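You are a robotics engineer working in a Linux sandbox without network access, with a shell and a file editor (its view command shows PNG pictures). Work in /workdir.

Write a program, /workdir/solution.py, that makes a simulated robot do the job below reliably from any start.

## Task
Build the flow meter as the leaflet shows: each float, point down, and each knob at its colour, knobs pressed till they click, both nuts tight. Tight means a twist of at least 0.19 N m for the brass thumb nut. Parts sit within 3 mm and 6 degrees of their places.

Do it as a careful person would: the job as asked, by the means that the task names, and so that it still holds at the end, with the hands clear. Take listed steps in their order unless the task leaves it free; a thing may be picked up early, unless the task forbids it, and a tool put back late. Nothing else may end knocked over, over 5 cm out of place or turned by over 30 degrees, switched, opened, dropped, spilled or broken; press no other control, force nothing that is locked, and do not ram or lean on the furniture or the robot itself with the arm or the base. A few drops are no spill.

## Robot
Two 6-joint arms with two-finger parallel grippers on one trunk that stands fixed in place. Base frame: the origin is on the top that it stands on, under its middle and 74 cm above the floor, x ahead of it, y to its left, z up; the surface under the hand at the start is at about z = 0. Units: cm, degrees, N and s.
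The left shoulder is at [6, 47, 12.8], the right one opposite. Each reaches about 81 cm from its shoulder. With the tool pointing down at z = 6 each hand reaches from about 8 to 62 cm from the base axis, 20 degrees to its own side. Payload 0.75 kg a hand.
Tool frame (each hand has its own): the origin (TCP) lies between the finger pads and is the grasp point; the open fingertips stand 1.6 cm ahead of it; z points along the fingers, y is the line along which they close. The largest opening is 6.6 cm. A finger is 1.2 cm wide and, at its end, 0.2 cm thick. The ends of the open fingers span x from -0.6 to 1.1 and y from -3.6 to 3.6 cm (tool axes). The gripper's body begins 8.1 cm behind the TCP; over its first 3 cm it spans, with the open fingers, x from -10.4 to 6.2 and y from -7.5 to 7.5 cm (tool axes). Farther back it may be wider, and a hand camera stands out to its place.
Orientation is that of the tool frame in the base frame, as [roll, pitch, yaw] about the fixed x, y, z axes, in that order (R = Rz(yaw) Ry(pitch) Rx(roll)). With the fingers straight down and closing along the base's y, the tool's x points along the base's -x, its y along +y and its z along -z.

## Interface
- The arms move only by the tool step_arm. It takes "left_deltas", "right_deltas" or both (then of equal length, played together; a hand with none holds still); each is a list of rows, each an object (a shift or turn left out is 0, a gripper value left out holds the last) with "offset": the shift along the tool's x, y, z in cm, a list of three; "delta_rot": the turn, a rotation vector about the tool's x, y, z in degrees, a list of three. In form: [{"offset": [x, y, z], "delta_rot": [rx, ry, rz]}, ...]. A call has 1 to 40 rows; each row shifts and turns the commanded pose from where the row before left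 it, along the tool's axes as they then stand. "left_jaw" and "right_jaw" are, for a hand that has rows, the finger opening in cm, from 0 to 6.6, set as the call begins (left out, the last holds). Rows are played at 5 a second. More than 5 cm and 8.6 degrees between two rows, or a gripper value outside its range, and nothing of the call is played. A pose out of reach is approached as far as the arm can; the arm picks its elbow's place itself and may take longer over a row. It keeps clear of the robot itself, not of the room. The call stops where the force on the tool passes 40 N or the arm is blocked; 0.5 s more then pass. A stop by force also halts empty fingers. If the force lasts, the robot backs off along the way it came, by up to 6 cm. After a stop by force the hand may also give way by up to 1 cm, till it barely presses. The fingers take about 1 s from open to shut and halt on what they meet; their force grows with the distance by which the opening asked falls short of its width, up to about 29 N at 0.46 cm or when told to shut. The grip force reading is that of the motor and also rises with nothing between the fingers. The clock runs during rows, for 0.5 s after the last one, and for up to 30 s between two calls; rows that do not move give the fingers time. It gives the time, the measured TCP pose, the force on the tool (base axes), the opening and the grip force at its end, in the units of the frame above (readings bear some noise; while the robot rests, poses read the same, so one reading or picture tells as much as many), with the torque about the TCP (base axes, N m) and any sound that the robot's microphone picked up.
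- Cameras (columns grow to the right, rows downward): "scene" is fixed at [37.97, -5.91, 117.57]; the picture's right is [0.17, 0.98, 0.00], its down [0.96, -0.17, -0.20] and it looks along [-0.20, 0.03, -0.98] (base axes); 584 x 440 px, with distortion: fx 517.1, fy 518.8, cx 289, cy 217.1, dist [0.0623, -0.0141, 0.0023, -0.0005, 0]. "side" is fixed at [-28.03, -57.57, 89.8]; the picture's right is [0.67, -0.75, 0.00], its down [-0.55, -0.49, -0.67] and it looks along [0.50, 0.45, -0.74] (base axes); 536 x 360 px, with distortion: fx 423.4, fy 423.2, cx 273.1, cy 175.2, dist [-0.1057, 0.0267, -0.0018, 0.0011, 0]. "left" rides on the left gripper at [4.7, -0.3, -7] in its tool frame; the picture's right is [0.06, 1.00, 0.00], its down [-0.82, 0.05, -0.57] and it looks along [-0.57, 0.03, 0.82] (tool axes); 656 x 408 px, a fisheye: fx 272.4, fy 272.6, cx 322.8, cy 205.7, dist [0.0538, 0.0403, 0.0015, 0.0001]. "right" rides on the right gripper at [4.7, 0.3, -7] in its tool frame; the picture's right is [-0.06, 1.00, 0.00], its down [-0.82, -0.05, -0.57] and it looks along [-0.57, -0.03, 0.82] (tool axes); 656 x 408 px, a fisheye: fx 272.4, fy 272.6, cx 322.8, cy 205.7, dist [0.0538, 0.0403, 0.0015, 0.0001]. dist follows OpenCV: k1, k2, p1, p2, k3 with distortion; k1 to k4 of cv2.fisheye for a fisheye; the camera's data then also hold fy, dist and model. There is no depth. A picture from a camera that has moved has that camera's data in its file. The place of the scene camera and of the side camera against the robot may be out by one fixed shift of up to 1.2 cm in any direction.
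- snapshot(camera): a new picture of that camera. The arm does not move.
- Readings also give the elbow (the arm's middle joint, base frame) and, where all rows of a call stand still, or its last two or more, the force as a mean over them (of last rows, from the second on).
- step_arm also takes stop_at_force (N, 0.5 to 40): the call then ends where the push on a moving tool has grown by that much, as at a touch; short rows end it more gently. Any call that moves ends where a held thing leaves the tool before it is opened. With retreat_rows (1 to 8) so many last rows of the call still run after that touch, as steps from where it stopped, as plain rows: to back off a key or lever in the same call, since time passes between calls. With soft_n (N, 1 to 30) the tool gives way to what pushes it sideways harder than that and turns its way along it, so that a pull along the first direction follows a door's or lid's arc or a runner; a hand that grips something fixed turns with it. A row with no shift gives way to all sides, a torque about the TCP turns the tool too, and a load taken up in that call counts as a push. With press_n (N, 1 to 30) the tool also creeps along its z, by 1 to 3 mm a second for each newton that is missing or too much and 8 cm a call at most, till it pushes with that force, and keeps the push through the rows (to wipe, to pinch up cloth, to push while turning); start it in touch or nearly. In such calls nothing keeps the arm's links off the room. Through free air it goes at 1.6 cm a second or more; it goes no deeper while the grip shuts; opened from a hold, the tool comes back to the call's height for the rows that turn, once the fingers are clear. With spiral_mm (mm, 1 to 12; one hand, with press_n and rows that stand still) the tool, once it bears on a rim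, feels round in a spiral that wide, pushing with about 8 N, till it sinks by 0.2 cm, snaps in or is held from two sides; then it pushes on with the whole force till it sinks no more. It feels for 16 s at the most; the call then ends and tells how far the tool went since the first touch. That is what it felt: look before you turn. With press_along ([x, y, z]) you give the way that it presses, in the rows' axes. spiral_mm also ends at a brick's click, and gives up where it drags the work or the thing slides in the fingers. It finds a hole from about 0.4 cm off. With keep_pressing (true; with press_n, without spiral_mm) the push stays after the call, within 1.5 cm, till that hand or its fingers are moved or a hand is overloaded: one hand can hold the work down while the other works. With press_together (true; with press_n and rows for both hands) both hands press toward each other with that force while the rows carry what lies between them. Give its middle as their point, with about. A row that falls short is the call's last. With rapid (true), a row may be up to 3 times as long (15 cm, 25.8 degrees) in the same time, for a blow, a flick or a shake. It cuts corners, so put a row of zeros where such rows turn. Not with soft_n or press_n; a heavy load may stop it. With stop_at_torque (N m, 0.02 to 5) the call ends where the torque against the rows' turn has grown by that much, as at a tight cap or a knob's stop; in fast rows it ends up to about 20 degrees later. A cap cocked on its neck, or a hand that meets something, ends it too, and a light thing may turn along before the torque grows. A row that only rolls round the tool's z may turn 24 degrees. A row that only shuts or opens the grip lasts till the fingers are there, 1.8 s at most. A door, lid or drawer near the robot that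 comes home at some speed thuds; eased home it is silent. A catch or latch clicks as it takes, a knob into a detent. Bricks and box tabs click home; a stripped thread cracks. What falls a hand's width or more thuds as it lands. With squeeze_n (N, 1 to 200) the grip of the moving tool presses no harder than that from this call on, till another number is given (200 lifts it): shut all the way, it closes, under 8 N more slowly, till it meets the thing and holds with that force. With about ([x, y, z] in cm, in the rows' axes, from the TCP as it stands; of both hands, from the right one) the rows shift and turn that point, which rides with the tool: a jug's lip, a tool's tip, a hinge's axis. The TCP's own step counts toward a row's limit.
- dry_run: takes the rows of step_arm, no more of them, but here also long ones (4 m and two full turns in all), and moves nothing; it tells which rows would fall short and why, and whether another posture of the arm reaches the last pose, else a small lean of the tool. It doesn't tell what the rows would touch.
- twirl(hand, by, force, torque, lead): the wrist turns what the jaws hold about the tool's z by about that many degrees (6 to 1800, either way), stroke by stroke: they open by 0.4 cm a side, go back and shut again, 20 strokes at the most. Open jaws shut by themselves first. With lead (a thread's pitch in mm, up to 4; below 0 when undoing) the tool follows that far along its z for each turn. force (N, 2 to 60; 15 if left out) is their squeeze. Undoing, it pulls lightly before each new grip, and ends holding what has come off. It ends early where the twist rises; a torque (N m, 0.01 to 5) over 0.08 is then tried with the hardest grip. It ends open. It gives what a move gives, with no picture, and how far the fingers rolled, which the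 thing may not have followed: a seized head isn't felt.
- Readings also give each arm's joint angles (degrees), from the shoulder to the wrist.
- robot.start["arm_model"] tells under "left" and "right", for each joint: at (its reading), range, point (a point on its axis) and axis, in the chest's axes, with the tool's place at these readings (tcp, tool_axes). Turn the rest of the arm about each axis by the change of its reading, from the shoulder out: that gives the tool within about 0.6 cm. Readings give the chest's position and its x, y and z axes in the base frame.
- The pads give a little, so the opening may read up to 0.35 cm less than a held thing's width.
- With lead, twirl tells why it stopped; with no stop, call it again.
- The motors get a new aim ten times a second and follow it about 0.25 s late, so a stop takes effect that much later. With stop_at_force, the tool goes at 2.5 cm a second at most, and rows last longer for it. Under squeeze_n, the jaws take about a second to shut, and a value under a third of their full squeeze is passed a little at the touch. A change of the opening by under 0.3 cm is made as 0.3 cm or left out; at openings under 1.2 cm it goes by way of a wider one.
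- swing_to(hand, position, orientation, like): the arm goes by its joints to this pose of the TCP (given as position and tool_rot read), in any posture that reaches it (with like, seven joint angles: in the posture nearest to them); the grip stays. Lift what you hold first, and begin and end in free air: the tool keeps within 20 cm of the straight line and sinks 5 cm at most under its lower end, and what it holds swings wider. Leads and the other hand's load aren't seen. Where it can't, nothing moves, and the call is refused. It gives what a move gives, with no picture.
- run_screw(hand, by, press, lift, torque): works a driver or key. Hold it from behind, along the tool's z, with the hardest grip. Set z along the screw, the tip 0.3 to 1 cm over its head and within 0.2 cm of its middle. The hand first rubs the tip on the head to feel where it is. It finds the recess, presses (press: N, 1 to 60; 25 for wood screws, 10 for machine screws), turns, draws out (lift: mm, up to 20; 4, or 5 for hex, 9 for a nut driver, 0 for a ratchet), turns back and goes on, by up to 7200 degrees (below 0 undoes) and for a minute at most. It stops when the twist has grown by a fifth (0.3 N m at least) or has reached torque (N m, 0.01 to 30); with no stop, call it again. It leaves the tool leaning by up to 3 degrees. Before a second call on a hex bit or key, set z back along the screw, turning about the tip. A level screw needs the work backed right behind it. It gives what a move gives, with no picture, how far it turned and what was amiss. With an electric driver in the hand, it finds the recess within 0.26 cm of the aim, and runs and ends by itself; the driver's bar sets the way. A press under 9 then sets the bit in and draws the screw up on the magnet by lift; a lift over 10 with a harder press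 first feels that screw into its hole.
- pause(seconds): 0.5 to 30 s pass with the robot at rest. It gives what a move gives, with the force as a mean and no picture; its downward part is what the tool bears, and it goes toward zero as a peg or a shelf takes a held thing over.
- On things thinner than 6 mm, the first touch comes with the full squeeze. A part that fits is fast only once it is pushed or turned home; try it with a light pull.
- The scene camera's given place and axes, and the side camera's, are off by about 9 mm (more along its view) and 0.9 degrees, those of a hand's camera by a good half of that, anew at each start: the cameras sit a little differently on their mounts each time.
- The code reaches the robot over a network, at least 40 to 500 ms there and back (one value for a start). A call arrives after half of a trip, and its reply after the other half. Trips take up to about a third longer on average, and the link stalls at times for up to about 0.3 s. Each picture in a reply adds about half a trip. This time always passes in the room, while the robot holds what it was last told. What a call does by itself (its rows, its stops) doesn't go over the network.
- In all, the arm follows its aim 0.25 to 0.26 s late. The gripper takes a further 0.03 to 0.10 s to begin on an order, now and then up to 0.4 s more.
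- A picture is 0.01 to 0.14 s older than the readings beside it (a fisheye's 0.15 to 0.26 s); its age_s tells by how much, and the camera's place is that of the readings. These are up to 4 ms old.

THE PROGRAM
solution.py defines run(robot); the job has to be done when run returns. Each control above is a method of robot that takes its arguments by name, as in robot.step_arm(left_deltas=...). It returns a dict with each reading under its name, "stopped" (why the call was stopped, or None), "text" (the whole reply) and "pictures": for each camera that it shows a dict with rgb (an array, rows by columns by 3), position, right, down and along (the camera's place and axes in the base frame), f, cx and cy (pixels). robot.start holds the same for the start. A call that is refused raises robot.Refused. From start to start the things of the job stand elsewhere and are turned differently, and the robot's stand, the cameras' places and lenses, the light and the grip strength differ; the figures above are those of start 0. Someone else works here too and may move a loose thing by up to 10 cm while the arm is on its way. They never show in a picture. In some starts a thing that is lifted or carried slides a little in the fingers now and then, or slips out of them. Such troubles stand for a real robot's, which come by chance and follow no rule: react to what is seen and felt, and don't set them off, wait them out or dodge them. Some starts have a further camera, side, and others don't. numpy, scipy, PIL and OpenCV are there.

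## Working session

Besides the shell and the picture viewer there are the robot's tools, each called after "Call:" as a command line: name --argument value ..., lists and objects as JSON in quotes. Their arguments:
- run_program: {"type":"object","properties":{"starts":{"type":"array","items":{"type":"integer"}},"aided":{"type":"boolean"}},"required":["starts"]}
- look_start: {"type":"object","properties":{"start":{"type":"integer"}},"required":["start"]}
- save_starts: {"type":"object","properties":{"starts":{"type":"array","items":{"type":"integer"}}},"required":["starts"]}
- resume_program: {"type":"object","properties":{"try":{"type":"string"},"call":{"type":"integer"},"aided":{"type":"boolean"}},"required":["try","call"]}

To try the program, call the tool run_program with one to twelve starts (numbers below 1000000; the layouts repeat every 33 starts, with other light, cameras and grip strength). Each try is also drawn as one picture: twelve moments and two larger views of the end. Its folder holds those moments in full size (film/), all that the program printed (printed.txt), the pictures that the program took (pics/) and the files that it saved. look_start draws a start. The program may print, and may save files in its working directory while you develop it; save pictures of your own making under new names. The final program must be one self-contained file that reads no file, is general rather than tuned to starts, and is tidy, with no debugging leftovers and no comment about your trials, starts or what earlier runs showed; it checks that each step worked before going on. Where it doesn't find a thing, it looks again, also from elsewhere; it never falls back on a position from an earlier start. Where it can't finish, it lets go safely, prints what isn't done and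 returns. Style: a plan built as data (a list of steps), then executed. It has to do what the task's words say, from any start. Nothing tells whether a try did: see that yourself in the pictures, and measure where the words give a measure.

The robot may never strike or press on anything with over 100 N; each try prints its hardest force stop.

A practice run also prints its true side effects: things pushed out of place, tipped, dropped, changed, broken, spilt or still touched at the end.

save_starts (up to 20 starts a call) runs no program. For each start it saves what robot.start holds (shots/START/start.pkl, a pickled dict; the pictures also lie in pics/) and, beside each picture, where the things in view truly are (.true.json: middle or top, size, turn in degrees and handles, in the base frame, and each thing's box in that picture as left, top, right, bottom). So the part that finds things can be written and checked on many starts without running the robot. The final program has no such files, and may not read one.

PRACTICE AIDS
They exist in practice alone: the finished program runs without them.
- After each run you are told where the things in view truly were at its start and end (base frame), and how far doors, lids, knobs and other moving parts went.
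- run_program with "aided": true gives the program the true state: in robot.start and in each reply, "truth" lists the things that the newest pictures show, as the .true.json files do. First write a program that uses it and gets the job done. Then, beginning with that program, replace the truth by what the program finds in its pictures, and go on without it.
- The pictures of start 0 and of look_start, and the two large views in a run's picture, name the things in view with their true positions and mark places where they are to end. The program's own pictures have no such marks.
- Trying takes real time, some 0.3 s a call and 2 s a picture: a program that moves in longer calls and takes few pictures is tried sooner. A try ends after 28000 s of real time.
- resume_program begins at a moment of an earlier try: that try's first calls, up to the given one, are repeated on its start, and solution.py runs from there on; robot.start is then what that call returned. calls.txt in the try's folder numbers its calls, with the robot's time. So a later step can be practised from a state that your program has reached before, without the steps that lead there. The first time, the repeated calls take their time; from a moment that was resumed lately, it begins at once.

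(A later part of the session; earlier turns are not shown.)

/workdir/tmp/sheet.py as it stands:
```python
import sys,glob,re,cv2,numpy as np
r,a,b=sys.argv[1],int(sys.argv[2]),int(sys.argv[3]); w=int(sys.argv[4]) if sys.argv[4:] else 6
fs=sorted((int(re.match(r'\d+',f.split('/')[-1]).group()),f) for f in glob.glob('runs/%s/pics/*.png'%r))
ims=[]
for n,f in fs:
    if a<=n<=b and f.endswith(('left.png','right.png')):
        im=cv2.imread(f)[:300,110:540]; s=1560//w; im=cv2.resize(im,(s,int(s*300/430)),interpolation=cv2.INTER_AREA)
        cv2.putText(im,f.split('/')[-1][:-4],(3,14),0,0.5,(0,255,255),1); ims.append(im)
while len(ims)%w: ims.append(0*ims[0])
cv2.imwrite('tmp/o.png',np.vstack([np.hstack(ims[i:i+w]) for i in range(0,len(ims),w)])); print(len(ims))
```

Call:
run_program --starts '[424,425,426,427,428,429,430,431,432,433,434,435]'

```text
start 424: the program ran to its end; ended at 1355 s after 887 calls; force stops 0; side effects: none; picture: runs/049_start424/film.png
truly, at the start (base frame, cm): flow tube middle [35.3, 29.3, 5.1], turned -89.0 degrees; red float middle [41.5, 27.0, 1.1], turned -165.0 degrees; outlet stopper middle [20.3, -39.5, 1.6], turned 151.0 degrees; flow tube middle [35.4, 23.8, 5.1], turned -89.0 degrees; yellow float middle [37.1, 11.1, 1.1], turned -72.0 degrees; outlet stopper middle [16.2, -3.9, 2.3], turned -40.0 degrees; flow tube middle [35.4, 18.3, 5.1], turned -89.0 degrees; blue float middle [24.7, 29.8, 1.1], turned -12.0 degrees; outlet stopper middle [31.1, -12.8, 2.3], turned 16.0 degrees; spacer sleeve middle [36.9, -23.2, 4.9], turned -100.0 degrees; spacer sleeve middle [33.8, -40.5, 4.9], turned -100.0 degrees; backing plate middle [39.1, -32.5, 5.3], turned -100.0 degrees; head bar middle [23.5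, -41.5, 0.8], turned -85.0 degrees; red valve knob middle [19.1, 10.1, 0.9], turned -94.0 degrees; yellow valve knob middle [17.2, 29.8, 0.9], turned -74.0 degrees; blue valve knob middle [23.0, 17.6, 0.9], turned -51.0 degrees
truly, at the end (base frame, cm): flow tube middle [32.0, 0.0, 6.5], turned -120.0 degrees; outlet stopper middle [32.0, -4.6, 12.4], turned -169.0 degrees; flow tube middle [32.0, -4.6, 6.5], turned -105.0 degrees; outlet stopper middle [32.0, 4.6, 12.4], turned -25.0 degrees; flow tube middle [32.0, 4.6, 6.5], turned -105.0 degrees; blue float middle [32.0, -4.6, 3.1], turned 21.0 degrees; outlet stopper middle [32.0, 0.0, 12.4], turned 60.0 degrees; spacer sleeve middle [32.0, 8.6, 7.7], turned -76.0 degrees; spacer sleeve middle [32.0, -8.6, 7.7], turned -12.0 degrees; backing plate middle [33.8, 0.0, 7.1], turned -90.0 degrees; head bar middle [32.0, 0.0, 12.7], turned -90.0 degrees; red valve knob middle [27.8, 4.6, 3.8], turned -154.0 degrees; yellow valve knob middle [27.8, 0.0, 3.8], turned -44.0 degrees; blue valve knob middle [27.8, -4.6, 3.8], turned -6.0 degrees; brass thumb nut middle [32.0, -8.6, 14.2], turned -127.0 degrees; brass thumb nut middle [32.0, 8.6, 14.2], turned -119.0 degrees

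start 425: the program ran to its end; ended at 2052 s after 1203 calls; force stops 0; side effects: none; picture: runs/049_start425/film.png
truly, at the start (base frame, cm): flow tube middle [41.0, 46.5, 5.1], turned -85.0 degrees; red float middle [26.6, 43.6, 1.1], turned -147.0 degrees; outlet stopper middle [21.7, 19.0, 2.3], turned 9.0 degrees; flow tube middle [41.5, 41.0, 5.1], turned -85.0 degrees; yellow float middle [24.4, 36.3, 1.1], turned 62.0 degrees; outlet stopper middle [14.0, -0.9, 1.1], turned 2.0 degrees; flow tube middle [42.0, 35.5, 5.1], turned -85.0 degrees; blue float middle [25.8, 54.1, 1.1], turned -162.0 degrees; outlet stopper middle [32.5, 1.2, 2.3], turned 40.0 degrees; spacer sleeve middle [38.3, -7.1, 4.9], turned -88.0 degrees; spacer sleeve middle [38.8, -24.7, 4.9], turned -88.0 degrees; backing plate middle [42.3, -15.8, 5.3], turned -88.0 degrees; head bar middle [13.9, -10.1, 0.8], turned 1.0 degrees; red valve knob middle [4.0, 31.3, 0.9], turned -99.0 degrees; yellow valve knob middle [29.4, 49.9, 0.9], turned 20.0 degrees; blue valve knob middle [20.9, 34.2, 0.9], turned -137.0 degrees
truly, at the end (base frame, cm): flow tube middle [32.0, 15.0, 6.5], turned -135.0 degrees; red float middle [32.0, 19.6, 3.1], turned -167.0 degrees; outlet stopper middle [32.0, 19.6, 12.4], turned 22.0 degrees; flow tube middle [32.0, 19.6, 6.5], turned -121.0 degrees; yellow float middle [31.9, 15.0, 3.1], turned 99.0 degrees; outlet stopper middle [32.0, 10.4, 12.4], turned -124.0 degrees; flow tube middle [32.0, 10.4, 6.5], turned -135.0 degrees; blue float middle [32.0, 10.5, 3.1], turned -158.0 degrees; outlet stopper middle [32.0, 14.9, 12.4], turned 84.0 degrees; spacer sleeve middle [32.0, 23.6, 7.7], turned -71.0 degrees; spacer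 sleeve middle [32.0, 6.4, 7.7], turned -11.0 degrees; backing plate middle [39.5, 15.6, 1.6], turned -90.0 degrees; head bar middle [13.9, -10.1, 0.8], turned 1.0 degrees; red valve knob middle [27.8, 19.6, 3.8], turned -174.0 degrees; yellow valve knob middle [27.8, 15.0, 3.8], turned -25.0 degrees; blue valve knob middle [27.8, 10.4, 3.8], turned -121.0 degrees
sleeve: the sleeve is held awkwardly
backing plate: the backing plate does not sit in its place
backing plate: the grip missed the backing plate
backing plate: no backing plate is to be seen
backing plate: no backing plate is to be seen
backing plate: no backing plate is to be seen
backing plate: no backing plate is to be seen
backing plate: no backing plate is to be seen
backing plate: no backing plate is to be seen
backing plate: no backing plate is to be seen
Stopped, because no backing plate is to be seen. Not done: backing plate, head bar, nut, nut, backing plate.

start 426: the program ran to its end; ended at 1977 s after 1068 calls; force stops 0; side effects: none; picture: runs/049_start426/film.png
truly, at the start (base frame, cm): flow tube middle [36.4, 27.4, 5.1], turned -67.0 degrees; red float middle [24.5, 24.8, 1.1], turned 133.0 degrees; outlet stopper middle [39.5, 4.0, 2.3], turned 116.0 degrees; flow tube middle [38.6, 22.3, 5.1], turned -67.0 degrees; yellow float middle [31.8, 15.5, 1.1], turned 85.0 degrees; outlet stopper middle [22.4, 1.1, 2.3], turned -142.0 degrees; flow tube middle [40.7, 17.2, 5.1], turned -67.0 degrees; blue float middle [26.7, 34.3, 1.1], turned -152.0 degrees; outlet stopper middle [12.8, -23.0, 0.9], turned 102.0 degrees; spacer sleeve middle [38.8, -16.6, 4.9], turned -108.0 degrees; spacer sleeve middle [33.4, -33.4, 4.9], turned -108.0 degrees; backing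 plate middle [39.7, -26.2, 5.3], turned -108.0 degrees; head bar middle [4.0, -25.9, 0.8], turned 106.0 degrees; red valve knob middle [9.0, 14.7, 0.9], turned -162.0 degrees; yellow valve knob middle [8.7, 20.5, 0.9], turned 2.0 degrees; blue valve knob middle [17.9, 30.3, 0.9], turned -18.0 degrees
truly, at the end (base frame, cm): flow tube middle [32.0, -4.6, 6.5], turned -90.0 degrees; red float middle [32.0, 4.7, 3.1], turned 134.0 degrees; outlet stopper middle [32.0, 0.0, 12.4], turned 26.0 degrees; flow tube middle [32.0, 4.7, 6.5], turned -90.0 degrees; yellow float middle [32.0, 0.1, 3.1], turned 62.0 degrees; outlet stopper middle [32.0, 4.7, 12.4], turned -127.0 degrees; flow tube middle [32.0, 0.0, 6.5], turned -91.0 degrees; blue float middle [32.0, -4.6, 3.1], turned 155.0 degrees; outlet stopper middle [32.1, -4.6, 12.4], turned -92.0 degrees; spacer sleeve middle [32.0, -8.6, 7.7], turned -98.0 degrees; spacer sleeve middle [32.0, 8.6, 7.7], turned -79.0 degrees; backing plate middle [33.8, 0.1, 7.1], turned -90.0 degrees; head bar middle [32.0, 0.0, 12.7], turned 90.0 degrees; red valve knob middle [27.8, 4.6, 3.8], turned -72.0 degrees; yellow valve knob middle [27.8, 0.0, 3.8], turned 48.0 degrees; blue valve knob middle [27.8, -4.6, 3.8], turned 28.0 degrees

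start 427: the program ran to its end; ended at 1573 s after 884 calls; force stops 0; side effects: none; picture: runs/049_start427/film.png
truly, at the start (base frame, cm): flow tube middle [36.6, 44.9, 5.1], turned -114.0 degrees; red float middle [29.1, 42.2, 2.6], turned -114.0 degrees; outlet stopper middle [19.1, -32.1, 2.3], turned 27.0 degrees; flow tube middle [34.4, 39.9, 5.1], turned -114.0 degrees; yellow float middle [28.4, 19.7, 1.7], turned -171.0 degrees; outlet stopper middle [44.2, 14.5, 2.3], turned -81.0 degrees; flow tube middle [32.2, 34.8, 5.1], turned -114.0 degrees; blue float middle [31.3, 47.2, 2.6], turned -114.0 degrees; outlet stopper middle [16.7, 7.8, 2.3], turned -88.0 degrees; spacer sleeve middle [37.2, -12.7, 4.9], turned -89.0 degrees; spacer sleeve middle [37.6, -30.3, 4.9], turned -89.0 degrees; backing plate middle [41.2, -21.4, 5.3], turned -89.0 degrees; head bar middle [20.6, -21.8, 0.8], turned 30.0 degrees; red valve knob middle [24.1, 24.8, 0.9], turned 82.0 degrees; yellow valve knob middle [17.8, 42.2, 0.9], turned 175.0 degrees; blue valve knob middle [10.5, 31.9, 0.9], turned -20.0 degrees
truly, at the end (base frame, cm): flow tube middle [32.0, 10.0, 6.5], turned -164.0 degrees; red float middle [32.0, 14.7, 3.1], turned -137.0 degrees; outlet stopper middle [32.0, 5.4, 12.4], turned 42.0 degrees; flow tube middle [32.0, 5.4, 6.5], turned -165.0 degrees; yellow float middle [31.9, 10.0, 3.1], turned 174.0 degrees; outlet stopper middle [32.0, 10.0, 12.4], turned -81.0 degrees; flow tube middle [32.0, 14.6, 6.5], turned -135.0 degrees; blue float middle [32.0, 5.3, 3.1], turned -165.0 degrees; outlet stopper middle [32.0, 14.6, 12.4], turned -57.0 degrees; spacer sleeve middle [32.0, 18.6, 7.7], turned -68.0 degrees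; spacer sleeve middle [32.0, 1.4, 7.7], turned -54.0 degrees; backing plate middle [33.8, 10.0, 7.1], turned -90.0 degrees; head bar middle [32.0, 10.0, 12.7], turned 90.0 degrees; red valve knob middle [27.8, 14.6, 3.8], turned 140.0 degrees; yellow valve knob middle [27.8, 10.0, 3.8], turned 43.0 degrees; blue valve knob middle [27.8, 5.4, 3.8], turned -64.0 degrees

start 428: the program ran to its end; ended at 1625 s after 1027 calls; force stops 0; side effects: none; picture: runs/049_start428/film.png
truly, at the start (base frame, cm): flow tube middle [41.2, 37.0, 5.1], turned -91.0 degrees; red float middle [26.3, 36.0, 1.1], turned -77.0 degrees; outlet stopper middle [16.8, 4.6, 2.3], turned 24.0 degrees; flow tube middle [41.1, 31.5, 5.1], turned -91.0 degrees; yellow float middle [30.7, 26.2, 1.1], turned 96.0 degrees; outlet stopper middle [45.0, -6.8, 2.3], turned 61.0 degrees; flow tube middle [40.9, 26.0, 5.1], turned -91.0 degrees; blue float middle [25.5, 45.8, 1.1], turned -176.0 degrees; outlet stopper middle [23.4, -20.4, 2.3], turned 127.0 degrees; spacer sleeve middle [36.6, -9.3, 4.9], turned -91.0 degrees; spacer sleeve middle [36.3, -26.9, 4.9], turned -91.0 degrees; backing plate middle [40.3, -18.1, 5.3], turned -91.0 degrees; head bar middle [13.2, -27.2, 0.8], turned -8.0 degrees; red valve knob middle [17.7, 22.2, 0.9], turned -70.0 degrees; yellow valve knob middle [21.5, 27.9, 0.9], turned 169.0 degrees; blue valve knob middle [27.0, 27.9, 0.9], turned 111.0 degrees
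truly, at the end (base frame, cm): flow tube middle [32.0, 10.0, 6.5], turned -135.0 degrees; red float middle [32.1, 14.5, 3.1], turned -76.0 degrees; outlet stopper middle [32.0, 14.6, 12.4], turned 53.0 degrees; flow tube middle [32.0, 5.4, 6.5], turned -135.0 degrees; yellow float middle [32.0, 10.0, 3.1], turned 106.0 degrees; outlet stopper middle [32.0, 5.4, 12.4], turned 105.0 degrees; flow tube middle [32.0, 14.6, 6.5], turned -121.0 degrees; blue float middle [32.0, 5.5, 3.1], turned 135.0 degrees; outlet stopper middle [32.0, 10.0, 12.4], turned 111.0 degrees; spacer sleeve middle [32.0, 18.6, 7.7], turned -70.0 degrees; spacer sleeve middle [32.0, 1.4, 7.7], turned -54.0 degrees; backing plate middle [33.8, 10.0, 7.1], turned -90.0 degrees; head bar middle [32.0, 10.0, 12.7], turned 90.0 degrees; red valve knob middle [27.8, 14.6, 3.8], turned -11.0 degrees; yellow valve knob middle [27.8, 10.0, 3.8], turned 161.0 degrees; blue valve knob middle [27.8, 5.4, 3.8], turned 140.0 degrees
yellow knob: the yellow knob is not where it was
stopper: something is in the right hand's way

start 429: the program ran to its end; ended at 1324 s after 853 calls; force stops 0; side effects: none; picture: runs/049_start429/film.png
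truly, at the start (base frame, cm): flow tube middle [42.6, 31.1, 5.1], turned -87.0 degrees; red float middle [37.1, 25.3, 2.6], turned -87.0 degrees; outlet stopper middle [44.4, -9.7, 2.3], turned -124.0 degrees; flow tube middle [42.8, 25.6, 5.1], turned -87.0 degrees; yellow float middle [29.6, 16.3, 1.1], turned 28.0 degrees; outlet stopper middle [38.6, 0.1, 2.3], turned 101.0 degrees; flow tube middle [43.1, 20.1, 5.1], turned -87.0 degrees; blue float middle [28.8, 37.0, 1.1], turned -122.0 degrees; outlet stopper middle [23.2, -2.4, 2.3], turned 104.0 degrees; spacer sleeve middle [41.0, -19.9, 4.9], turned -109.0 degrees; spacer sleeve middle [35.4, -36.6, 4.9], turned -109.0 degrees; backing plate middle [41.8, -29.5, 5.3], turned -109.0 degrees; head bar middle [9.6, -15.2, 0.8], turned 134.0 degrees; red valve knob middle [10.0, 13.8, 0.9], turned 45.0 degrees; yellow valve knob middle [37.6, 42.4, 0.9], turned -62.0 degrees; blue valve knob middle [20.6, 31.7, 0.9], turned 165.0 degrees
truly, at the end (base frame, cm): flow tube middle [32.0, 0.0, 6.5], turned -120.0 degrees; red float middle [32.0, 4.6, 3.1], turned -57.0 degrees; outlet stopper middle [32.0, 4.6, 12.4], turned -107.0 degrees; flow tube middle [32.0, 4.6, 6.5], turned -119.0 degrees; yellow float middle [31.9, -0.1, 3.1], turned -9.0 degrees; outlet stopper middle [32.0, -4.6, 12.4], turned -170.0 degrees; flow tube middle [32.0, -4.6, 6.5], turned -106.0 degrees; blue float middle [32.0, -4.5, 3.1], turned -109.0 degrees; outlet stopper middle [32.0, 0.0, 12.4], turned 134.0 degrees; spacer sleeve middle [32.0, 8.6, 7.7], turned -101.0 degrees; spacer sleeve middle [32.0, -8.6, 7.7], turned -76.0 degrees; backing plate middle [33.8, 0.0, 7.1], turned -90.0 degrees; head bar middle [31.9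, 0.0, 12.7], turned 90.0 degrees; red valve knob middle [27.8, 4.6, 3.8], turned -31.0 degrees; yellow valve knob middle [27.8, 0.0, 3.8], turned -78.0 degrees; blue valve knob middle [27.8, -4.6, 3.8], turned -162.0 degrees

start 430: the program ran to its end; ended at 1421 s after 883 calls; force stops 0; side effects: none; picture: runs/049_start430/film.png
truly, at the start (base frame, cm): flow tube middle [40.1, 39.2, 5.1], turned -93.0 degrees; red float middle [34.0, 34.0, 2.6], turned -93.0 degrees; outlet stopper middle [43.3, -12.6, 2.3], turned 5.0 degrees; flow tube middle [39.8, 33.7, 5.1], turned -93.0 degrees; yellow float middle [32.9, 22.6, 1.1], turned 107.0 degrees; outlet stopper middle [19.1, -33.0, 2.3], turned -70.0 degrees; flow tube middle [39.6, 28.2, 5.1], turned -93.0 degrees; blue float middle [31.4, 38.2, 1.1], turned -73.0 degrees; outlet stopper middle [16.4, -12.3, 2.3], turned -49.0 degrees; spacer sleeve middle [33.0, -12.3, 4.9], turned -84.0 degrees; spacer sleeve middle [34.7, -29.8, 4.9], turned -84.0 degrees; backing plate middle [37.7, -20.7, 5.3], turned -84.0 degrees; head bar middle [23.3, -10.6, 0.8], turned -86.0 degrees; red valve knob middle [12.6, 12.5, 0.9], turned -51.0 degrees; yellow valve knob middle [24.4, 49.7, 0.9], turned 32.0 degrees; blue valve knob middle [21.2, 32.3, 0.9], turned -152.0 degrees
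truly, at the end (base frame, cm): flow tube middle [32.0, 10.0, 6.5], turned -135.0 degrees; red float middle [32.0, 14.6, 3.1], turned -104.0 degrees; outlet stopper middle [32.0, 10.0, 12.4], turned -55.0 degrees; flow tube middle [32.0, 5.4, 6.5], turned -135.0 degrees; yellow float middle [32.0, 10.1, 3.1], turned 77.0 degrees; outlet stopper middle [32.0, 5.4, 12.4], turned -100.0 degrees; flow tube middle [32.0, 14.6, 6.5], turned -105.0 degrees; blue float middle [32.0, 5.4, 3.1], turned -114.0 degrees; outlet stopper middle [32.0, 14.6, 12.4], turned -18.0 degrees; spacer sleeve middle [32.0, 18.6, 7.7], turned -64.0 degrees; spacer sleeve middle [32.0, 1.4, 7.7], turned -56.0 degrees; backing plate middle [33.8, 10.1, 7.1], turned -90.0 degrees; head bar middle [32.0, 10.0, 12.7], turned -90.0 degrees; red valve knob middle [27.8, 14.6, 3.8], turned 24.0 degrees; yellow valve knob middle [27.8, 10.0, 3.8], turned 3.0 degrees; blue valve knob middle [27.8, 5.4, 3.8], turned -122.0 degrees

start 431: the program ran to its end; ended at 1752 s after 958 calls; force stops 0; side effects: none; picture: runs/049_start431/film.png
truly, at the start (base frame, cm): flow tube middle [41.4, 39.6, 5.1], turned -103.0 degrees; red float middle [24.2, 38.6, 1.1], turned -45.0 degrees; outlet stopper middle [41.6, -3.5, 2.3], turned -11.0 degrees; flow tube middle [40.2, 34.2, 5.1], turned -103.0 degrees; yellow float middle [39.0, 25.4, 1.1], turned 108.0 degrees; outlet stopper middle [16.9, -23.5, 2.3], turned 6.0 degrees; flow tube middle [39.0, 28.8, 5.1], turned -103.0 degrees; blue float middle [36.3, 48.2, 1.1], turned 25.0 degrees; outlet stopper middle [34.7, -31.6, 2.3], turned -28.0 degrees; spacer sleeve middle [36.4, -7.6, 4.9], turned -81.0 degrees;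 spacer sleeve middle [39.3, -25.0, 4.9], turned -81.0 degrees; backing plate middle [41.6, -15.7, 5.3], turned -81.0 degrees; head bar middle [11.2, 2.3, 0.8], turned -109.0 degrees; red valve knob middle [6.0, 22.0, 0.9], turned 32.0 degrees; yellow valve knob middle [30.6, 48.5, 0.9], turned -86.0 degrees; blue valve knob middle [15.3, 34.7, 0.9], turned 114.0 degrees
truly, at the end (base frame, cm): flow tube middle [32.0, 14.6, 6.5], turned -135.0 degrees; red float middle [31.9, 14.7, 3.1], turned -10.0 degrees; outlet stopper middle [32.0, 14.7, 12.4], turned 3.0 degrees; flow tube middle [32.0, 5.4, 6.5], turned -135.0 degrees; outlet stopper middle [32.0, 5.4, 12.4], turned 6.0 degrees; flow tube middle [32.0, 10.0, 6.5], turned -135.0 degrees; blue float middle [32.0, 5.4, 3.1], turned -13.0 degrees; outlet stopper middle [32.0, 10.0, 12.4], turned 18.0 degrees; spacer sleeve middle [32.0, 18.6, 7.7], turned -90.0 degrees; spacer sleeve middle [32.0, 1.4, 7.7], turned -55.0 degrees; backing plate middle [33.8, 10.0, 7.1], turned -90.0 degrees; head bar middle [32.0, 10.0, 12.7], turned -90.0 degrees; red valve knob middle [27.8, 14.6, 3.8], turned 97.0 degrees; yellow valve knob middle [27.8, 10.0, 3.8], turned -116.0 degrees; blue valve knob middle [27.8, 5.4, 3.8], turned 39.0 degrees; brass thumb nut middle [32.0, 1.4, 14.2], turned 155.0 degrees
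red knob: the red knob is not where it was

start 432: the program ran to its end; ended at 1278 s after 824 calls; force stops 0; side effects: none; picture: runs/049_start432/film.png
truly, at the start (base frame, cm): flow tube middle [40.8, 34.9, 5.1], turned -76.0 degrees; red float middle [26.4, 25.4, 1.1], turned -14.0 degrees; outlet stopper middle [18.6, -40.6, 1.1], turned 156.0 degrees; flow tube middle [42.2, 29.6, 5.1], turned -76.0 degrees; yellow float middle [30.6, 16.2, 1.1], turned -141.0 degrees; outlet stopper middle [32.0, -51.0, 2.3], turned -32.0 degrees; flow tube middle [43.6, 24.3, 5.1], turned -76.0 degrees; blue float middle [26.3, 33.8, 1.1], turned -157.0 degrees; outlet stopper middle [19.7, -11.1, 2.3], turned 77.0 degrees; spacer sleeve middle [36.9, -18.8, 4.9], turned -101.0 degrees; spacer sleeve middle [33.4, -36.0, 4.9], turned -101.0 degrees; backing plate middle [38.9, -28.2, 5.3], turned -101.0 degrees; head bar middle [7.6, -22.6, 0.8], turned -58.0 degrees; red valve knob middle [15.3, 4.9, 0.9], turned 4.0 degrees; yellow valve knob middle [1.7, 20.6, 0.9], turned -93.0 degrees; blue valve knob middle [24.2, 14.4, 0.9], turned 134.0 degrees
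truly, at the end (base frame, cm): flow tube middle [32.0, 0.0, 6.5], turned -119.0 degrees; red float middle [32.0, 4.5, 3.1], turned -38.0 degrees; outlet stopper middle [32.0, -4.6, 12.4], turned 70.0 degrees; flow tube middle [32.0, -4.6, 6.5], turned -105.0 degrees; yellow float middle [31.9, 0.1, 3.1], turned -153.0 degrees; outlet stopper middle [32.0, 4.6, 12.4], turned 47.0 degrees; flow tube middle [32.0, 4.6, 6.5], turned -105.0 degrees; blue float middle [32.0, -4.5, 3.1], turned -56.0 degrees; outlet stopper middle [31.9, 0.0, 12.4], turned 63.0 degrees; spacer sleeve middle [32.0, -8.6, 7.7], turned -95.0 degrees; spacer sleeve middle [32.0, 8.6, 7.7], turned -54.0 degrees; backing plate middle [12.1, 0.2, 4.7], turned -90.0 degrees; head bar middle [7.6, -22.6, 0.8], turned -58.0 degrees; red valve knob middle [27.8, 4.6, 3.8], turned -56.0 degrees; yellow valve knob middle [27.8, 0.0, 3.8], turned -18.0 degrees; blue valve knob middle [27.8, -4.6, 3.8], turned 179.0 degrees
blue float: the blue float is not where it was
backing plate: the right arm is too short
backing plate: the backing plate is held awkwardly
backing plate: the backing plate is held awkwardly
backing plate: the backing plate is held awkwardly
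backing plate: the backing plate is held awkwardly
backing plate: the backing plate is held awkwardly
backing plate: the backing plate is held awkwardly
backing plate: the backing plate is held awkwardly
backing plate: the backing plate is held awkwardly
Stopped, because the backing plate is held awkwardly. Not done: backing plate, head bar, nut, nut, backing plate.

start 433: the program ran to its end; ended at 1467 s after 932 calls; force stops 0; side effects: none; picture: runs/049_start433/film.png
truly, at the start (base frame, cm): flow tube middle [41.0, 31.4, 5.1], turned -86.0 degrees; red float middle [35.6, 25.6, 2.6], turned -86.0 degrees; outlet stopper middle [29.4, 11.0, 2.9], turned 115.0 degrees; flow tube middle [41.4, 25.9, 5.1], turned -86.0 degrees; yellow float middle [24.6, 24.3, 1.1], turned -89.0 degrees; outlet stopper middle [28.1, -10.3, 2.9], turned 77.0 degrees; flow tube middle [41.7, 20.5, 5.1], turned -86.0 degrees; blue float middle [24.9, 33.8, 1.1], turned 63.0 degrees; outlet stopper middle [40.8, -44.8, 2.3], turned 40.0 degrees; spacer sleeve middle [36.4, -18.1, 4.9], turned -91.0 degrees; spacer sleeve middle [36.2, -35.7, 4.9], turned -91.0 degrees; backing plate middle [40.1, -26.9, 5.3], turned -91.0 degrees; head bar middle [11.7, -25.2, 0.8], turned 122.0 degrees; red valve knob middle [28.4, 17.6, 0.9], turned -27.0 degrees; yellow valve knob middle [34.1, 41.8, 0.9], turned 109.0 degrees; blue valve knob middle [8.5, 12.9, 0.9], turned -78.0 degrees
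truly, at the end (base frame, cm): flow tube middle [32.0, 4.6, 6.5], turned -119.0 degrees; red float middle [32.1, 4.6, 3.1], turned -77.0 degrees; outlet stopper middle [32.0, -4.6, 12.4], turned 160.0 degrees; flow tube middle [32.0, -4.6, 6.5], turned -118.0 degrees; yellow float middle [32.0, 0.0, 3.1], turned -102.0 degrees; outlet stopper middle [32.0, 0.0, 12.4], turned 47.0 degrees; flow tube middle [32.0, 0.0, 6.5], turned -105.0 degrees; blue float middle [32.1, -4.6, 3.1], turned 31.0 degrees; outlet stopper middle [32.0, 4.6, 12.4], turned 99.0 degrees; spacer sleeve middle [32.0, 8.6, 7.7], turned -77.0 degrees; spacer sleeve middle [32.0, -8.6, 7.7], turned -53.0 degrees; backing plate middle [33.8, 0.0, 7.1], turned -90.0 degrees; head bar middle [32.0, 0.0, 12.7], turned 90.0 degrees; red valve knob middle [27.8, 4.6, 3.8], turned 3.0 degrees; yellow valve knob middle [27.8, 0.0, 3.8], turned 94.0 degrees; blue valve knob middle [27.8, -4.6, 3.8], turned -2.0 degrees

start 434: the program ran to its end; ended at 1987 s after 1016 calls; force stops 0; side effects: none; picture: runs/049_start434/film.png
truly, at the start (base frame, cm): flow tube middle [35.8, 36.5, 5.1], turned -90.0 degrees; red float middle [40.4, 32.6, 1.1], turned -27.0 degrees; outlet stopper middle [38.6, -41.3, 2.3], turned 121.0 degrees; flow tube middle [35.8, 31.0, 5.1], turned -90.0 degrees; yellow float middle [30.0, 25.5, 2.6], turned -90.0 degrees; outlet stopper middle [31.6, -35.8, 2.3], turned 59.0 degrees; flow tube middle [35.8, 25.5, 5.1], turned -90.0 degrees; blue float middle [35.0, 42.3, 1.1], turned -169.0 degrees; outlet stopper middle [42.3, 1.1, 2.3], turned -18.0 degrees; spacer sleeve middle [33.2, -11.7, 4.9], turned -102.0 degrees; spacer sleeve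 middle [29.6, -28.9, 4.9], turned -102.0 degrees; backing plate middle [35.1, -21.1, 5.3], turned -102.0 degrees; head bar middle [14.7, 1.0, 0.8], turned -47.0 degrees; red valve knob middle [24.5, 22.8, 0.9], turned 50.0 degrees; yellow valve knob middle [19.9, 36.4, 0.9], turned -49.0 degrees; blue valve knob middle [14.0, 25.3, 0.9], turned 58.0 degrees
truly, at the end (base frame, cm): flow tube middle [32.0, 5.0, 6.5], turned -135.0 degrees; outlet stopper middle [32.0, 0.4, 12.4], turned -148.0 degrees; flow tube middle [32.0, 9.6, 6.5], turned -118.0 degrees; yellow float middle [32.0, 5.0, 3.1], turned -112.0 degrees; outlet stopper middle [32.0, 5.0, 12.4], turned 91.0 degrees; flow tube middle [32.0, 0.4, 6.5], turned -120.0 degrees; outlet stopper middle [32.0, 9.6, 12.4], turned -31.0 degrees; spacer sleeve middle [32.0, 13.6, 7.7], turned -104.0 degrees; spacer sleeve middle [32.0, -3.6, 7.7], turned -78.0 degrees; backing plate middle [33.8, 5.0, 7.1], turned -90.0 degrees; head bar middle [32.0, 5.0, 12.7], turned -90.0 degrees; red valve knob middle [27.8, 9.6, 3.8], turned 102.0 degrees; yellow valve knob middle [27.8, 5.0, 3.8], turned -79.0 degrees; blue valve knob middle [27.8, 0.4, 3.8], turned 119.0 degrees; brass thumb nut middle [32.0, -3.6, 14.2], turned 174.0 degrees; brass thumb nut middle [32.0, 13.6, 14.2], turned 14.0 degrees
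head bar: the left arm stopped: stopped in row 7 (left hand): the held thing left the tool; the commanded pose is now the measured one

start 435: the program ran to its end; ended at 1405 s after 891 calls; force stops 0; side effects: none; picture: runs/049_start435/film.png
truly, at the start (base frame, cm): flow tube middle [38.8, 29.4, 5.1], turned -76.0 degrees; red float middle [24.1, 17.2, 1.1], turned -36.0 degrees; outlet stopper middle [10.9, -2.4, 2.3], turned 40.0 degrees; flow tube middle [40.1, 24.1, 5.1], turned -76.0 degrees; yellow float middle [28.4, 10.2, 1.1], turned 81.0 degrees; outlet stopper middle [26.7, -42.0, 2.3], turned -170.0 degrees; flow tube middle [41.4, 18.7, 5.1], turned -76.0 degrees; blue float middle [27.9, 32.1, 1.1], turned -33.0 degrees; outlet stopper middle [27.2, -47.7, 2.3], turned -128.0 degrees; spacer sleeve middle [41.3, -23.0, 4.9], turned -108.0 degrees; spacer sleeve middle [35.9, -39.8, 4.9], turned -108.0 degrees; backing plate middle [42.2, -32.5, 5.3], turned -108.0 degrees; head bar middle [15.0, -13.4, 0.8], turned -75.0 degrees; red valve knob middle [17.5, 12.3, 0.9], turned 127.0 degrees; yellow valve knob middle [18.8, 16.7, 0.9], turned -99.0 degrees; blue valve knob middle [10.7, 17.0, 0.9], turned 41.0 degrees
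truly, at the end (base frame, cm): flow tube middle [32.0, -5.0, 6.5], turned -105.0 degrees; red float middle [31.9, -0.4, 3.1], turned -7.0 degrees; outlet stopper middle [32.0, -9.6, 12.4], turned -20.0 degrees; flow tube middle [32.0, -0.4, 6.5], turned -105.0 degrees; yellow float middle [32.0, -4.9, 3.1], turned 93.0 degrees; outlet stopper middle [32.0, -0.3, 12.4], turned -126.0 degrees; flow tube middle [32.0, -9.6, 6.5], turned -100.0 degrees; blue float middle [32.0, -9.5, 3.1], turned -55.0 degrees; outlet stopper middle [32.0, -5.0, 12.4], turned -68.0 degrees; spacer sleeve middle [32.0, -13.6, 7.7], turned -76.0 degrees; spacer sleeve middle [32.0, 3.6, 7.7], turned -55.0 degrees; backing plate middle [33.8, -4.9, 7.1], turned -90.0 degrees; head bar middle [32.0, -5.0, 12.7], turned -90.0 degrees; red valve knob middle [27.8, -0.4, 3.8], turned 67.0 degrees; yellow valve knob middle [27.8, -5.0, 3.8], turned -69.0 degrees; blue valve knob middle [27.8, -9.6, 3.8], turned 85.0 degrees
```

```bash
cd /workdir; sed -n '/^# -* the backing plate/,/^# -* \(knobs\|finish\|the knobs\|click\)/p' solution.py | head -150; for s in 425 432; do ls runs/049_start$s/pics | grep png | sort -n | awk -F_ '$1>660 && $1<900' | sed 's/.png//;s/_left/L/;s/_right/R/' | tr '\n' ' '; echo; done
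```

```text
# ---------------------------------------------------------------- the backing plate

def post_witness(bench, witness, where):
    """Sends a free hand to where its camera has the back of the plate at this pose, or else its face, in view."""
    options = postures_facing(witness, apply(where, 2.5 * Z), np.arange(0, 61, 10.0), np.arange(18, 34, 3.0))
    space = bench.space(witness, hand_balls(0), added=[Thing(PLATE, where), bench.unseen])
    options = options[space.clearance(options) > 2.8]
    if not len(options):
        raise Trouble("the free hand can't get a view of the slot")
    rays = (inverse(bench.meter.pose) @ witness.tool_at(options) @ witness.mount)[:, :3, 3] - (SLOT_X, 0, DECK)
    back, up = unit(rays[:, :2])[:, 0], unit(rays)[:, 2]
    costs = (np.abs(np.maximum(back, -0.5 * back) - 0.68) + np.abs(up - 0.52) + norm(rays, axis=1) / 100
             + np.abs(options[:, 3]) / 500)
    bench.travel(witness, *options[np.argsort(costs)[:12]], jaw=0)


def sight_plate(bench, arm, skew):
    """Corrects the held plate's pose by the other hand's camera, to which the meter seems moved by skew."""
    view = bench.look(bench.other(arm))
    feel_load(arm)
    guess, hiders = skew @ arm.pose @ arm.load.pose, solids_of(bench.standing())
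    spread = play_of((0.1, 0.1, 0.3), (2.5, 0.4, 0.4), pose(apply(inverse(arm.load.pose), PAD)))
    near, far = (fit(PLATE, shifted(guess, -slid * Z), [view], spread, hiders, 1500) for slid in (0, 0.9))
    found = far if far.score > near.score + 0.05 else near
    if found.support > 0.4:
        arm.load.pose = inverse(skew @ arm.pose) @ found.pose


def left_corner(bench, arm):
    """The held plate's lower left corner in the meter's frame."""
    corners = apply(inverse(bench.meter.pose) @ arm.pose @ arm.load.pose, [(0, -7, 0), (0, 7, 0)])
    return corners[corners[:, 1].argmax()]


def slot_in(bench, arm, step, place):
    """Sets the slanted plate's low corner into the slot and draws it to the slot's end, so that the rest falls in."""
    back, left = bench.meter.pose[:3, :2].T
    bench.travel(arm, raised(arm, over(arm, place.pose, 0), place.entry + 2.5))
    post_witness(bench, bench.other(arm), place.pose)
    skew = sight_meter_again(bench, bench.look(bench.other(arm)))
    for behind, short in ((0, 0.35), (0, 0.35), (-0.1, 0.5), (0.1, 0.5), (-0.2, 0.35), (0.2, 0.35)):
        start = shifted(place.pose, behind * back - short * left)
        sight_plate(bench, arm, skew)
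        arm.slide(over(arm, start, place.entry + 0.5), step=0.4)
        sight_plate(bench, arm, skew)
        arm.settle(over(arm, start, place.entry + 0.25), 0.06, arm.load.pose[:3, 3])
        arm.slide(over(arm, start, -0.15), step=0.3, learn=0)
        for _ in range(3):
            corner = apply(inverse(arm.pose) @ bench.meter.pose, left_corner(bench, arm))
            arm.push(1.5 * left - 2.5 * Z, corner, 0.15 * left - 0.2 * Z)
        sight_plate(bench, arm, skew)
        _, along, height = left_corner(bench, arm)
        if height < DECK - 0.45 and 6.7 < along < 7.3:
            break
        arm.slide(shifted(arm.pose, 1.8 * Z), learn=0)
    else:
        raise Trouble("the backing plate does not go into its slot")
    let_go(arm, step.seat_in(bench.meter), "released", place.aside)
    bench.rise(arm)


def leans_back(bench, arm, plate):
    post_witness(bench, arm, plate.pose)
    view = bench.look(arm)
    seat = sight_meter_again(bench, view) @ plate.pose
    spread, hiders = play_of((0.05, 0.08, 0.05), (0.3, 1, 0.3)), solids_of(bench.standing(plate))
    found = best_of(fit(PLATE, seat @ pose(R=turn(Y, lean)), [view], spread, hiders, 400) for lean in (0, 3))
    return found.support > 0.4 and twist_of(inverse(seat) @ found.pose)[4] > 1.5


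def nudge(bench, arm, plate, depth):
    """Brings the shut fingertips from behind to a depth within where the plate's back is when it stands upright."""
    back, balls = plate.pose[:3, 0], hand_balls(0)
    yaw, lean, roll, y = grid(np.arange(105, 256, 15), np.arange(30, 71, 10), np.arange(0, 360, 15), (-5.5, 0, 5.5))
    tools = plate.pose @ pose(X + y[:, None] * Y + 7 * Z, downward(yaw, lean) @ turn(Z, roll)) @ pose(-TIP)
    gaps = (solids_of([plate]).distance(apply(tools, balls[:, :3]), 9.0) - balls[:, 3]).min(1)
    tools = (pose(-(gaps + depth)[:, None] * back) @ tools)[gaps > 0.52]
    q = arm.joints_for(np.array([shifted(tools, 1.5 * back), tools]))
    room = bench.space(arm, balls, [plate]).clearance(np.where(arm.leeway(q)[..., None] > 4, q, np.nan)).min(0)
    best = np.argmax(np.minimum(room, 0.8) - np.nan_to_num(np.abs(q[0, :, 3:]) @ [1, 0, 0.3]) / 300)
    if room[best] < 0.2:
        raise Trouble("no hand can get at the backing plate")
    bench.travel(arm, q[0, best], jaw=0)
    for away in (0.8, 0.4, 0):
        arm.slide(shifted(tools[best], away * back), step=0.2)
    arm.slide(shifted(tools[best], 2 * back))


def stand_upright(bench, plate):
    """Looks whether the plate has come to lean back in its slot, and if so tips it forward."""
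    arm = min(bench.arms, key=lambda arm: norm(arm.shoulder - plate.middle))
    bench.park(bench.other(arm))
    for depth in (0.0, 0.15, 0.3, 0.45):
        if not leans_back(bench, arm, plate):
            return
        nudge(bench, arm, plate, depth)
    raise Trouble("the backing plate leans back in its slot")


# ---------------------------------------------------------------- pressing knobs and tightening nuts

def hand_over(bench, part, height, opening, leans):
    """The arm, and its joint angles, that best put the fingertips at a height on a placed part's axis."""
    grips = pose(FINGERTIP * Z) @ inverse(pose(height * Z, downward(0, leans)))
    costs = np.array([hold_costs(bench, arm, part, Place(part.pose), grips, opening, 2.5) for arm in bench.arms])
    if not np.isfinite(costs).any():
        raise Trouble(f"no hand can get at the {part.shape.name}")
    k, g, s = np.unravel_index(costs.argmin(), costs.shape)
    bench.park(bench.other(bench.arms[k]))
    return bench.arms[k], alike(part.shape, part.pose)[s] @ inverse(grips[g])


def click(bench, knob):
    """Presses a knob with the shut fingertips till it is heard to click."""
    arm, tool = hand_over(bench, knob, knob.shape.height + 0.6, 0, np.arange(-45, 46, 7.5))
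    tool = shifted(tool, apply(tool, FINGERTIP * Z) - apply(tool, TIP))
    bench.travel(arm, raised(arm, tool, 1.2), jaw=0)
    arm.settle(tool, 0.15, TIP)
    arm.sounds.clear()
    for force in (6, 16, 22, 26, 30, 34, 38, 42):
        arm.push(-force * Z, TIP, -0.5 * Z * (force < 10))
        if arm.sounds or apply(inverse(knob.pose) @ arm.pose, TIP)[2] < knob.shape.height - 0.4:
            break
    bench.rise(arm)
    if not arm.sounds:
        raise Trouble(f"the {knob.shape.name} does not click")


STROKE = 140  # to either side of the wrist's middle
PITCH = 0.1
BEARING_TWIST, TIGHT_TWIST, AIMED_TWIST = 0.08, 0.19, 0.24  # N m


def tighten(bench, nut):
    """Runs a nut down its rod in strokes of the wrist, and goes on in small steps once it bears."""
    arm, tool = hand_over(bench, nut, 0.75, pick_opening(NUT), [0])
    tool = arm.tool_at(arm.joints_for(tool) * (1 - ROLL) - STROKE * ROLL)
    bench.travel(arm, raised(arm, tool, 2.5), jaw=pick_opening(NUT))
    seen = sight_nut(bench, arm, nut)
    tool[:2, 3] = seen[:2]
    arm.slide(tool, step=0.4)
    free_turn = 360 * (seen[2] - nut.pose[2, 3] - 0.13) / PITCH
    frictions, twists, bearing_grips = [0.09] * 3, [0.0] * 3, 0
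    for _ in range(16):
        arm.settle(tool, 0.08)
        arm.grip(0)
        small_steps = 0
        if free_turn > 2 * STROKE:
            frictions.append(arm.roll(2 * STROKE))
            free_turn -= 2 * STROKE
670R 676R 681R 685R 689L 691L 694L 702L 705L 708L 723L 726L 729L 743L 747R 752L 755L 759L 768L 772L 781L 784L 787L 790L 793L 796L 799L 802L 805L 808L 814R 817R 821R 824R 827R 830R 833R 836R 839R 842R 852L 855L 859L 862L 865L 868L 871L 874L 877L 880L 886R 889R 893R 896R 899R 
664R 668R 671R 674R 688R 692R 696R 700R 704R 707R 715R 719R 724R 728R 731R 734R 745R 753R 757R 760R 763R 778R 783R 787R 791R 795L 797L 800L 814L 817L 820L 835L 868R 871R 
```

Call:
save_starts --starts '[425,432,428]'

```text
shots/425: start.pkl, pics/000_scene.true.json, pics/000_right.true.json, pics/000_left.true.json, pics/000_side.true.json
shots/432: start.pkl, pics/000_scene.true.json, pics/000_right.true.json, pics/000_left.true.json, pics/000_side.true.json
shots/428: start.pkl, pics/000_scene.true.json, pics/000_right.true.json, pics/000_left.true.json, pics/000_side.true.json
```

```bash
cd /workdir && python3 tmp/sheet.py 049_start425 676 782 4; sed -n '/^def grips_of/,/^def stops_for/p' solution.py
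```

```text
20
def grips_of(shape, cramped):
    """The poses that a part may have in the tool's frame, and what each gives up in safety."""
    leans = np.arange(-180, 180, 7.5) if shape.is_round else np.arange(-50, 51, 2.5)
    lean, across, out, hold = grid(leans, (0, -0.25, 0.3) if cramped else (0,), (0, 0.3) if cramped else (0,),
                                   range(1 if shape.is_round and not cramped else len(shape.holds)))
    held = pose(np.array(shape.holds)[hold], downward(0 if shape.is_round else 90, lean))
    risks = 4 * (np.abs(across) + out) + (2 * hold if shape.is_round else 0.12 * held[:, 1, 3]**2)
    return pose(PAD + across[:, None] * X + out[:, None] * Z) @ inverse(held), risks


def alike(shape, where):
    """The poses in which a part looks as it does in this one."""
    if not shape.is_round:
        return where @ pose(R=turn(Z, [0, 180]))
    if not 10 < tilt_of(where) < 170:
        return where @ pose(R=turn(Z, np.arange(0, 360, 15)))
    turned_ = where @ pose(R=turn(Z, np.degrees(np.arctan2(where[2, 1], where[2, 0])) + np.array([0, 180])))
    return np.vstack([turned_, shape.flipped(turned_)]) if shape.is_reversible else turned_


def pick_opening(shape, cramped=False):
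    return min(shape.width + (0.9 if cramped else 1.4), WIDE_OPEN)


def release_opening(shape):
    """Narrow, to guide what falls into place, but wider for a knob, which a passing finger could lift off its stem."""
    return max(shape.width + (1.3 if shape in KNOBS.values() else 0.7), 1.3)


def hold_costs(bench, arm, part, place, grips, opening, rise):
    """For each grip and each like pose, how awkward it is to come down on a part that stands at a place."""
    tools = pose(place.aside) @ alike(part.shape, place.pose) @ inverse(grips)[:, None]
    costs = np.full(tools.shape[:2], np.inf)
    usable = tools[..., 2, 2] < -0.45
    q = arm.joints_for(np.array([shifted(tools[usable], height * Z) for height in (0, 1.2, 2.5, (2.5 + rise) / 2, rise)]))
    leeway = arm.leeway(q).min(0)
    space = bench.space(arm, hand_balls(opening), [part], parked(bench.other(arm)), [Thing(part.shape, place.pose)])
    gaps = space.clearance(np.where(leeway[:, None] > 0, q, np.nan)).min(0)
    awkward = (((180 - tilt_of(tools[usable])) / 22)**2 + (q[0, :, 5] / 110)**2 + (q[0, :, 3] / 50)**2
               + np.interp(leeway, (0, 3, 4.5, 8), (60, 12, 1.5, 0))
               + np.interp(gaps, (-0.5, -0.3, 0, 0.1, 0.25, 0.5), (120, 40, 9, 4, 1.2, 0)))
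    costs[usable] = np.where(gaps > -0.5, awkward, np.inf)
    return costs


def put_costs(bench, arm, part, place, grips):
    return hold_costs(bench, arm, part, place, grips, release_opening(part.shape), place.entry + 2.5)


def least_cost(moves):
    return min([move.cost for move in moves], default=np.inf)


def varied(moves, count):
    """The first so many moves, leaving out those that come to the part much as an earlier one does."""
    chosen, left = [], np.ones(len(moves), bool)
    approaches = np.array([[*move.tool[:3, :3].ravel(), move.arm.outward] for move in moves])
    while left.any() and len(chosen) < count:
        chosen.append(moves[left.argmax()])
        left &= norm(approaches - approaches[left.argmax()], axis=1) > 0.3
    return chosen


def moves_between(bench, part, start, place):
    """The ways in which one arm can take a part from a pose to a place, the best first."""
    starts, ends, moves = alike(part.shape, start), alike(part.shape, place.pose), []
    for cramped, arm in itertools.product((False, True), bench.arms):
        if cramped and least_cost(moves) < EASY:
            break
        (grips, risks), opening = grips_of(part.shape, cramped), pick_opening(part.shape, cramped)
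        picks = hold_costs(bench, arm, part, Place(start), grips, opening, LIFT)
        grips, risks, picks = (values[np.isfinite(picks).any(1)] for values in (grips, risks, picks))
        if len(grips):
            puts = put_costs(bench, arm, part, place, grips)
            costs = 0.5 * picks + (puts.min(1) + risks + cramped)[:, None]
            moves += [Move(part, arm, grips[g], opening, starts[s], replace(place, pose=ends[puts[g].argmin()]), costs[g, s])
                      for g, s in np.argwhere(np.isfinite(costs))]
    return varied(sorted(moves, key=lambda move: move.cost)[:2000], 20)


def stops_for(bench, part, lying):
```

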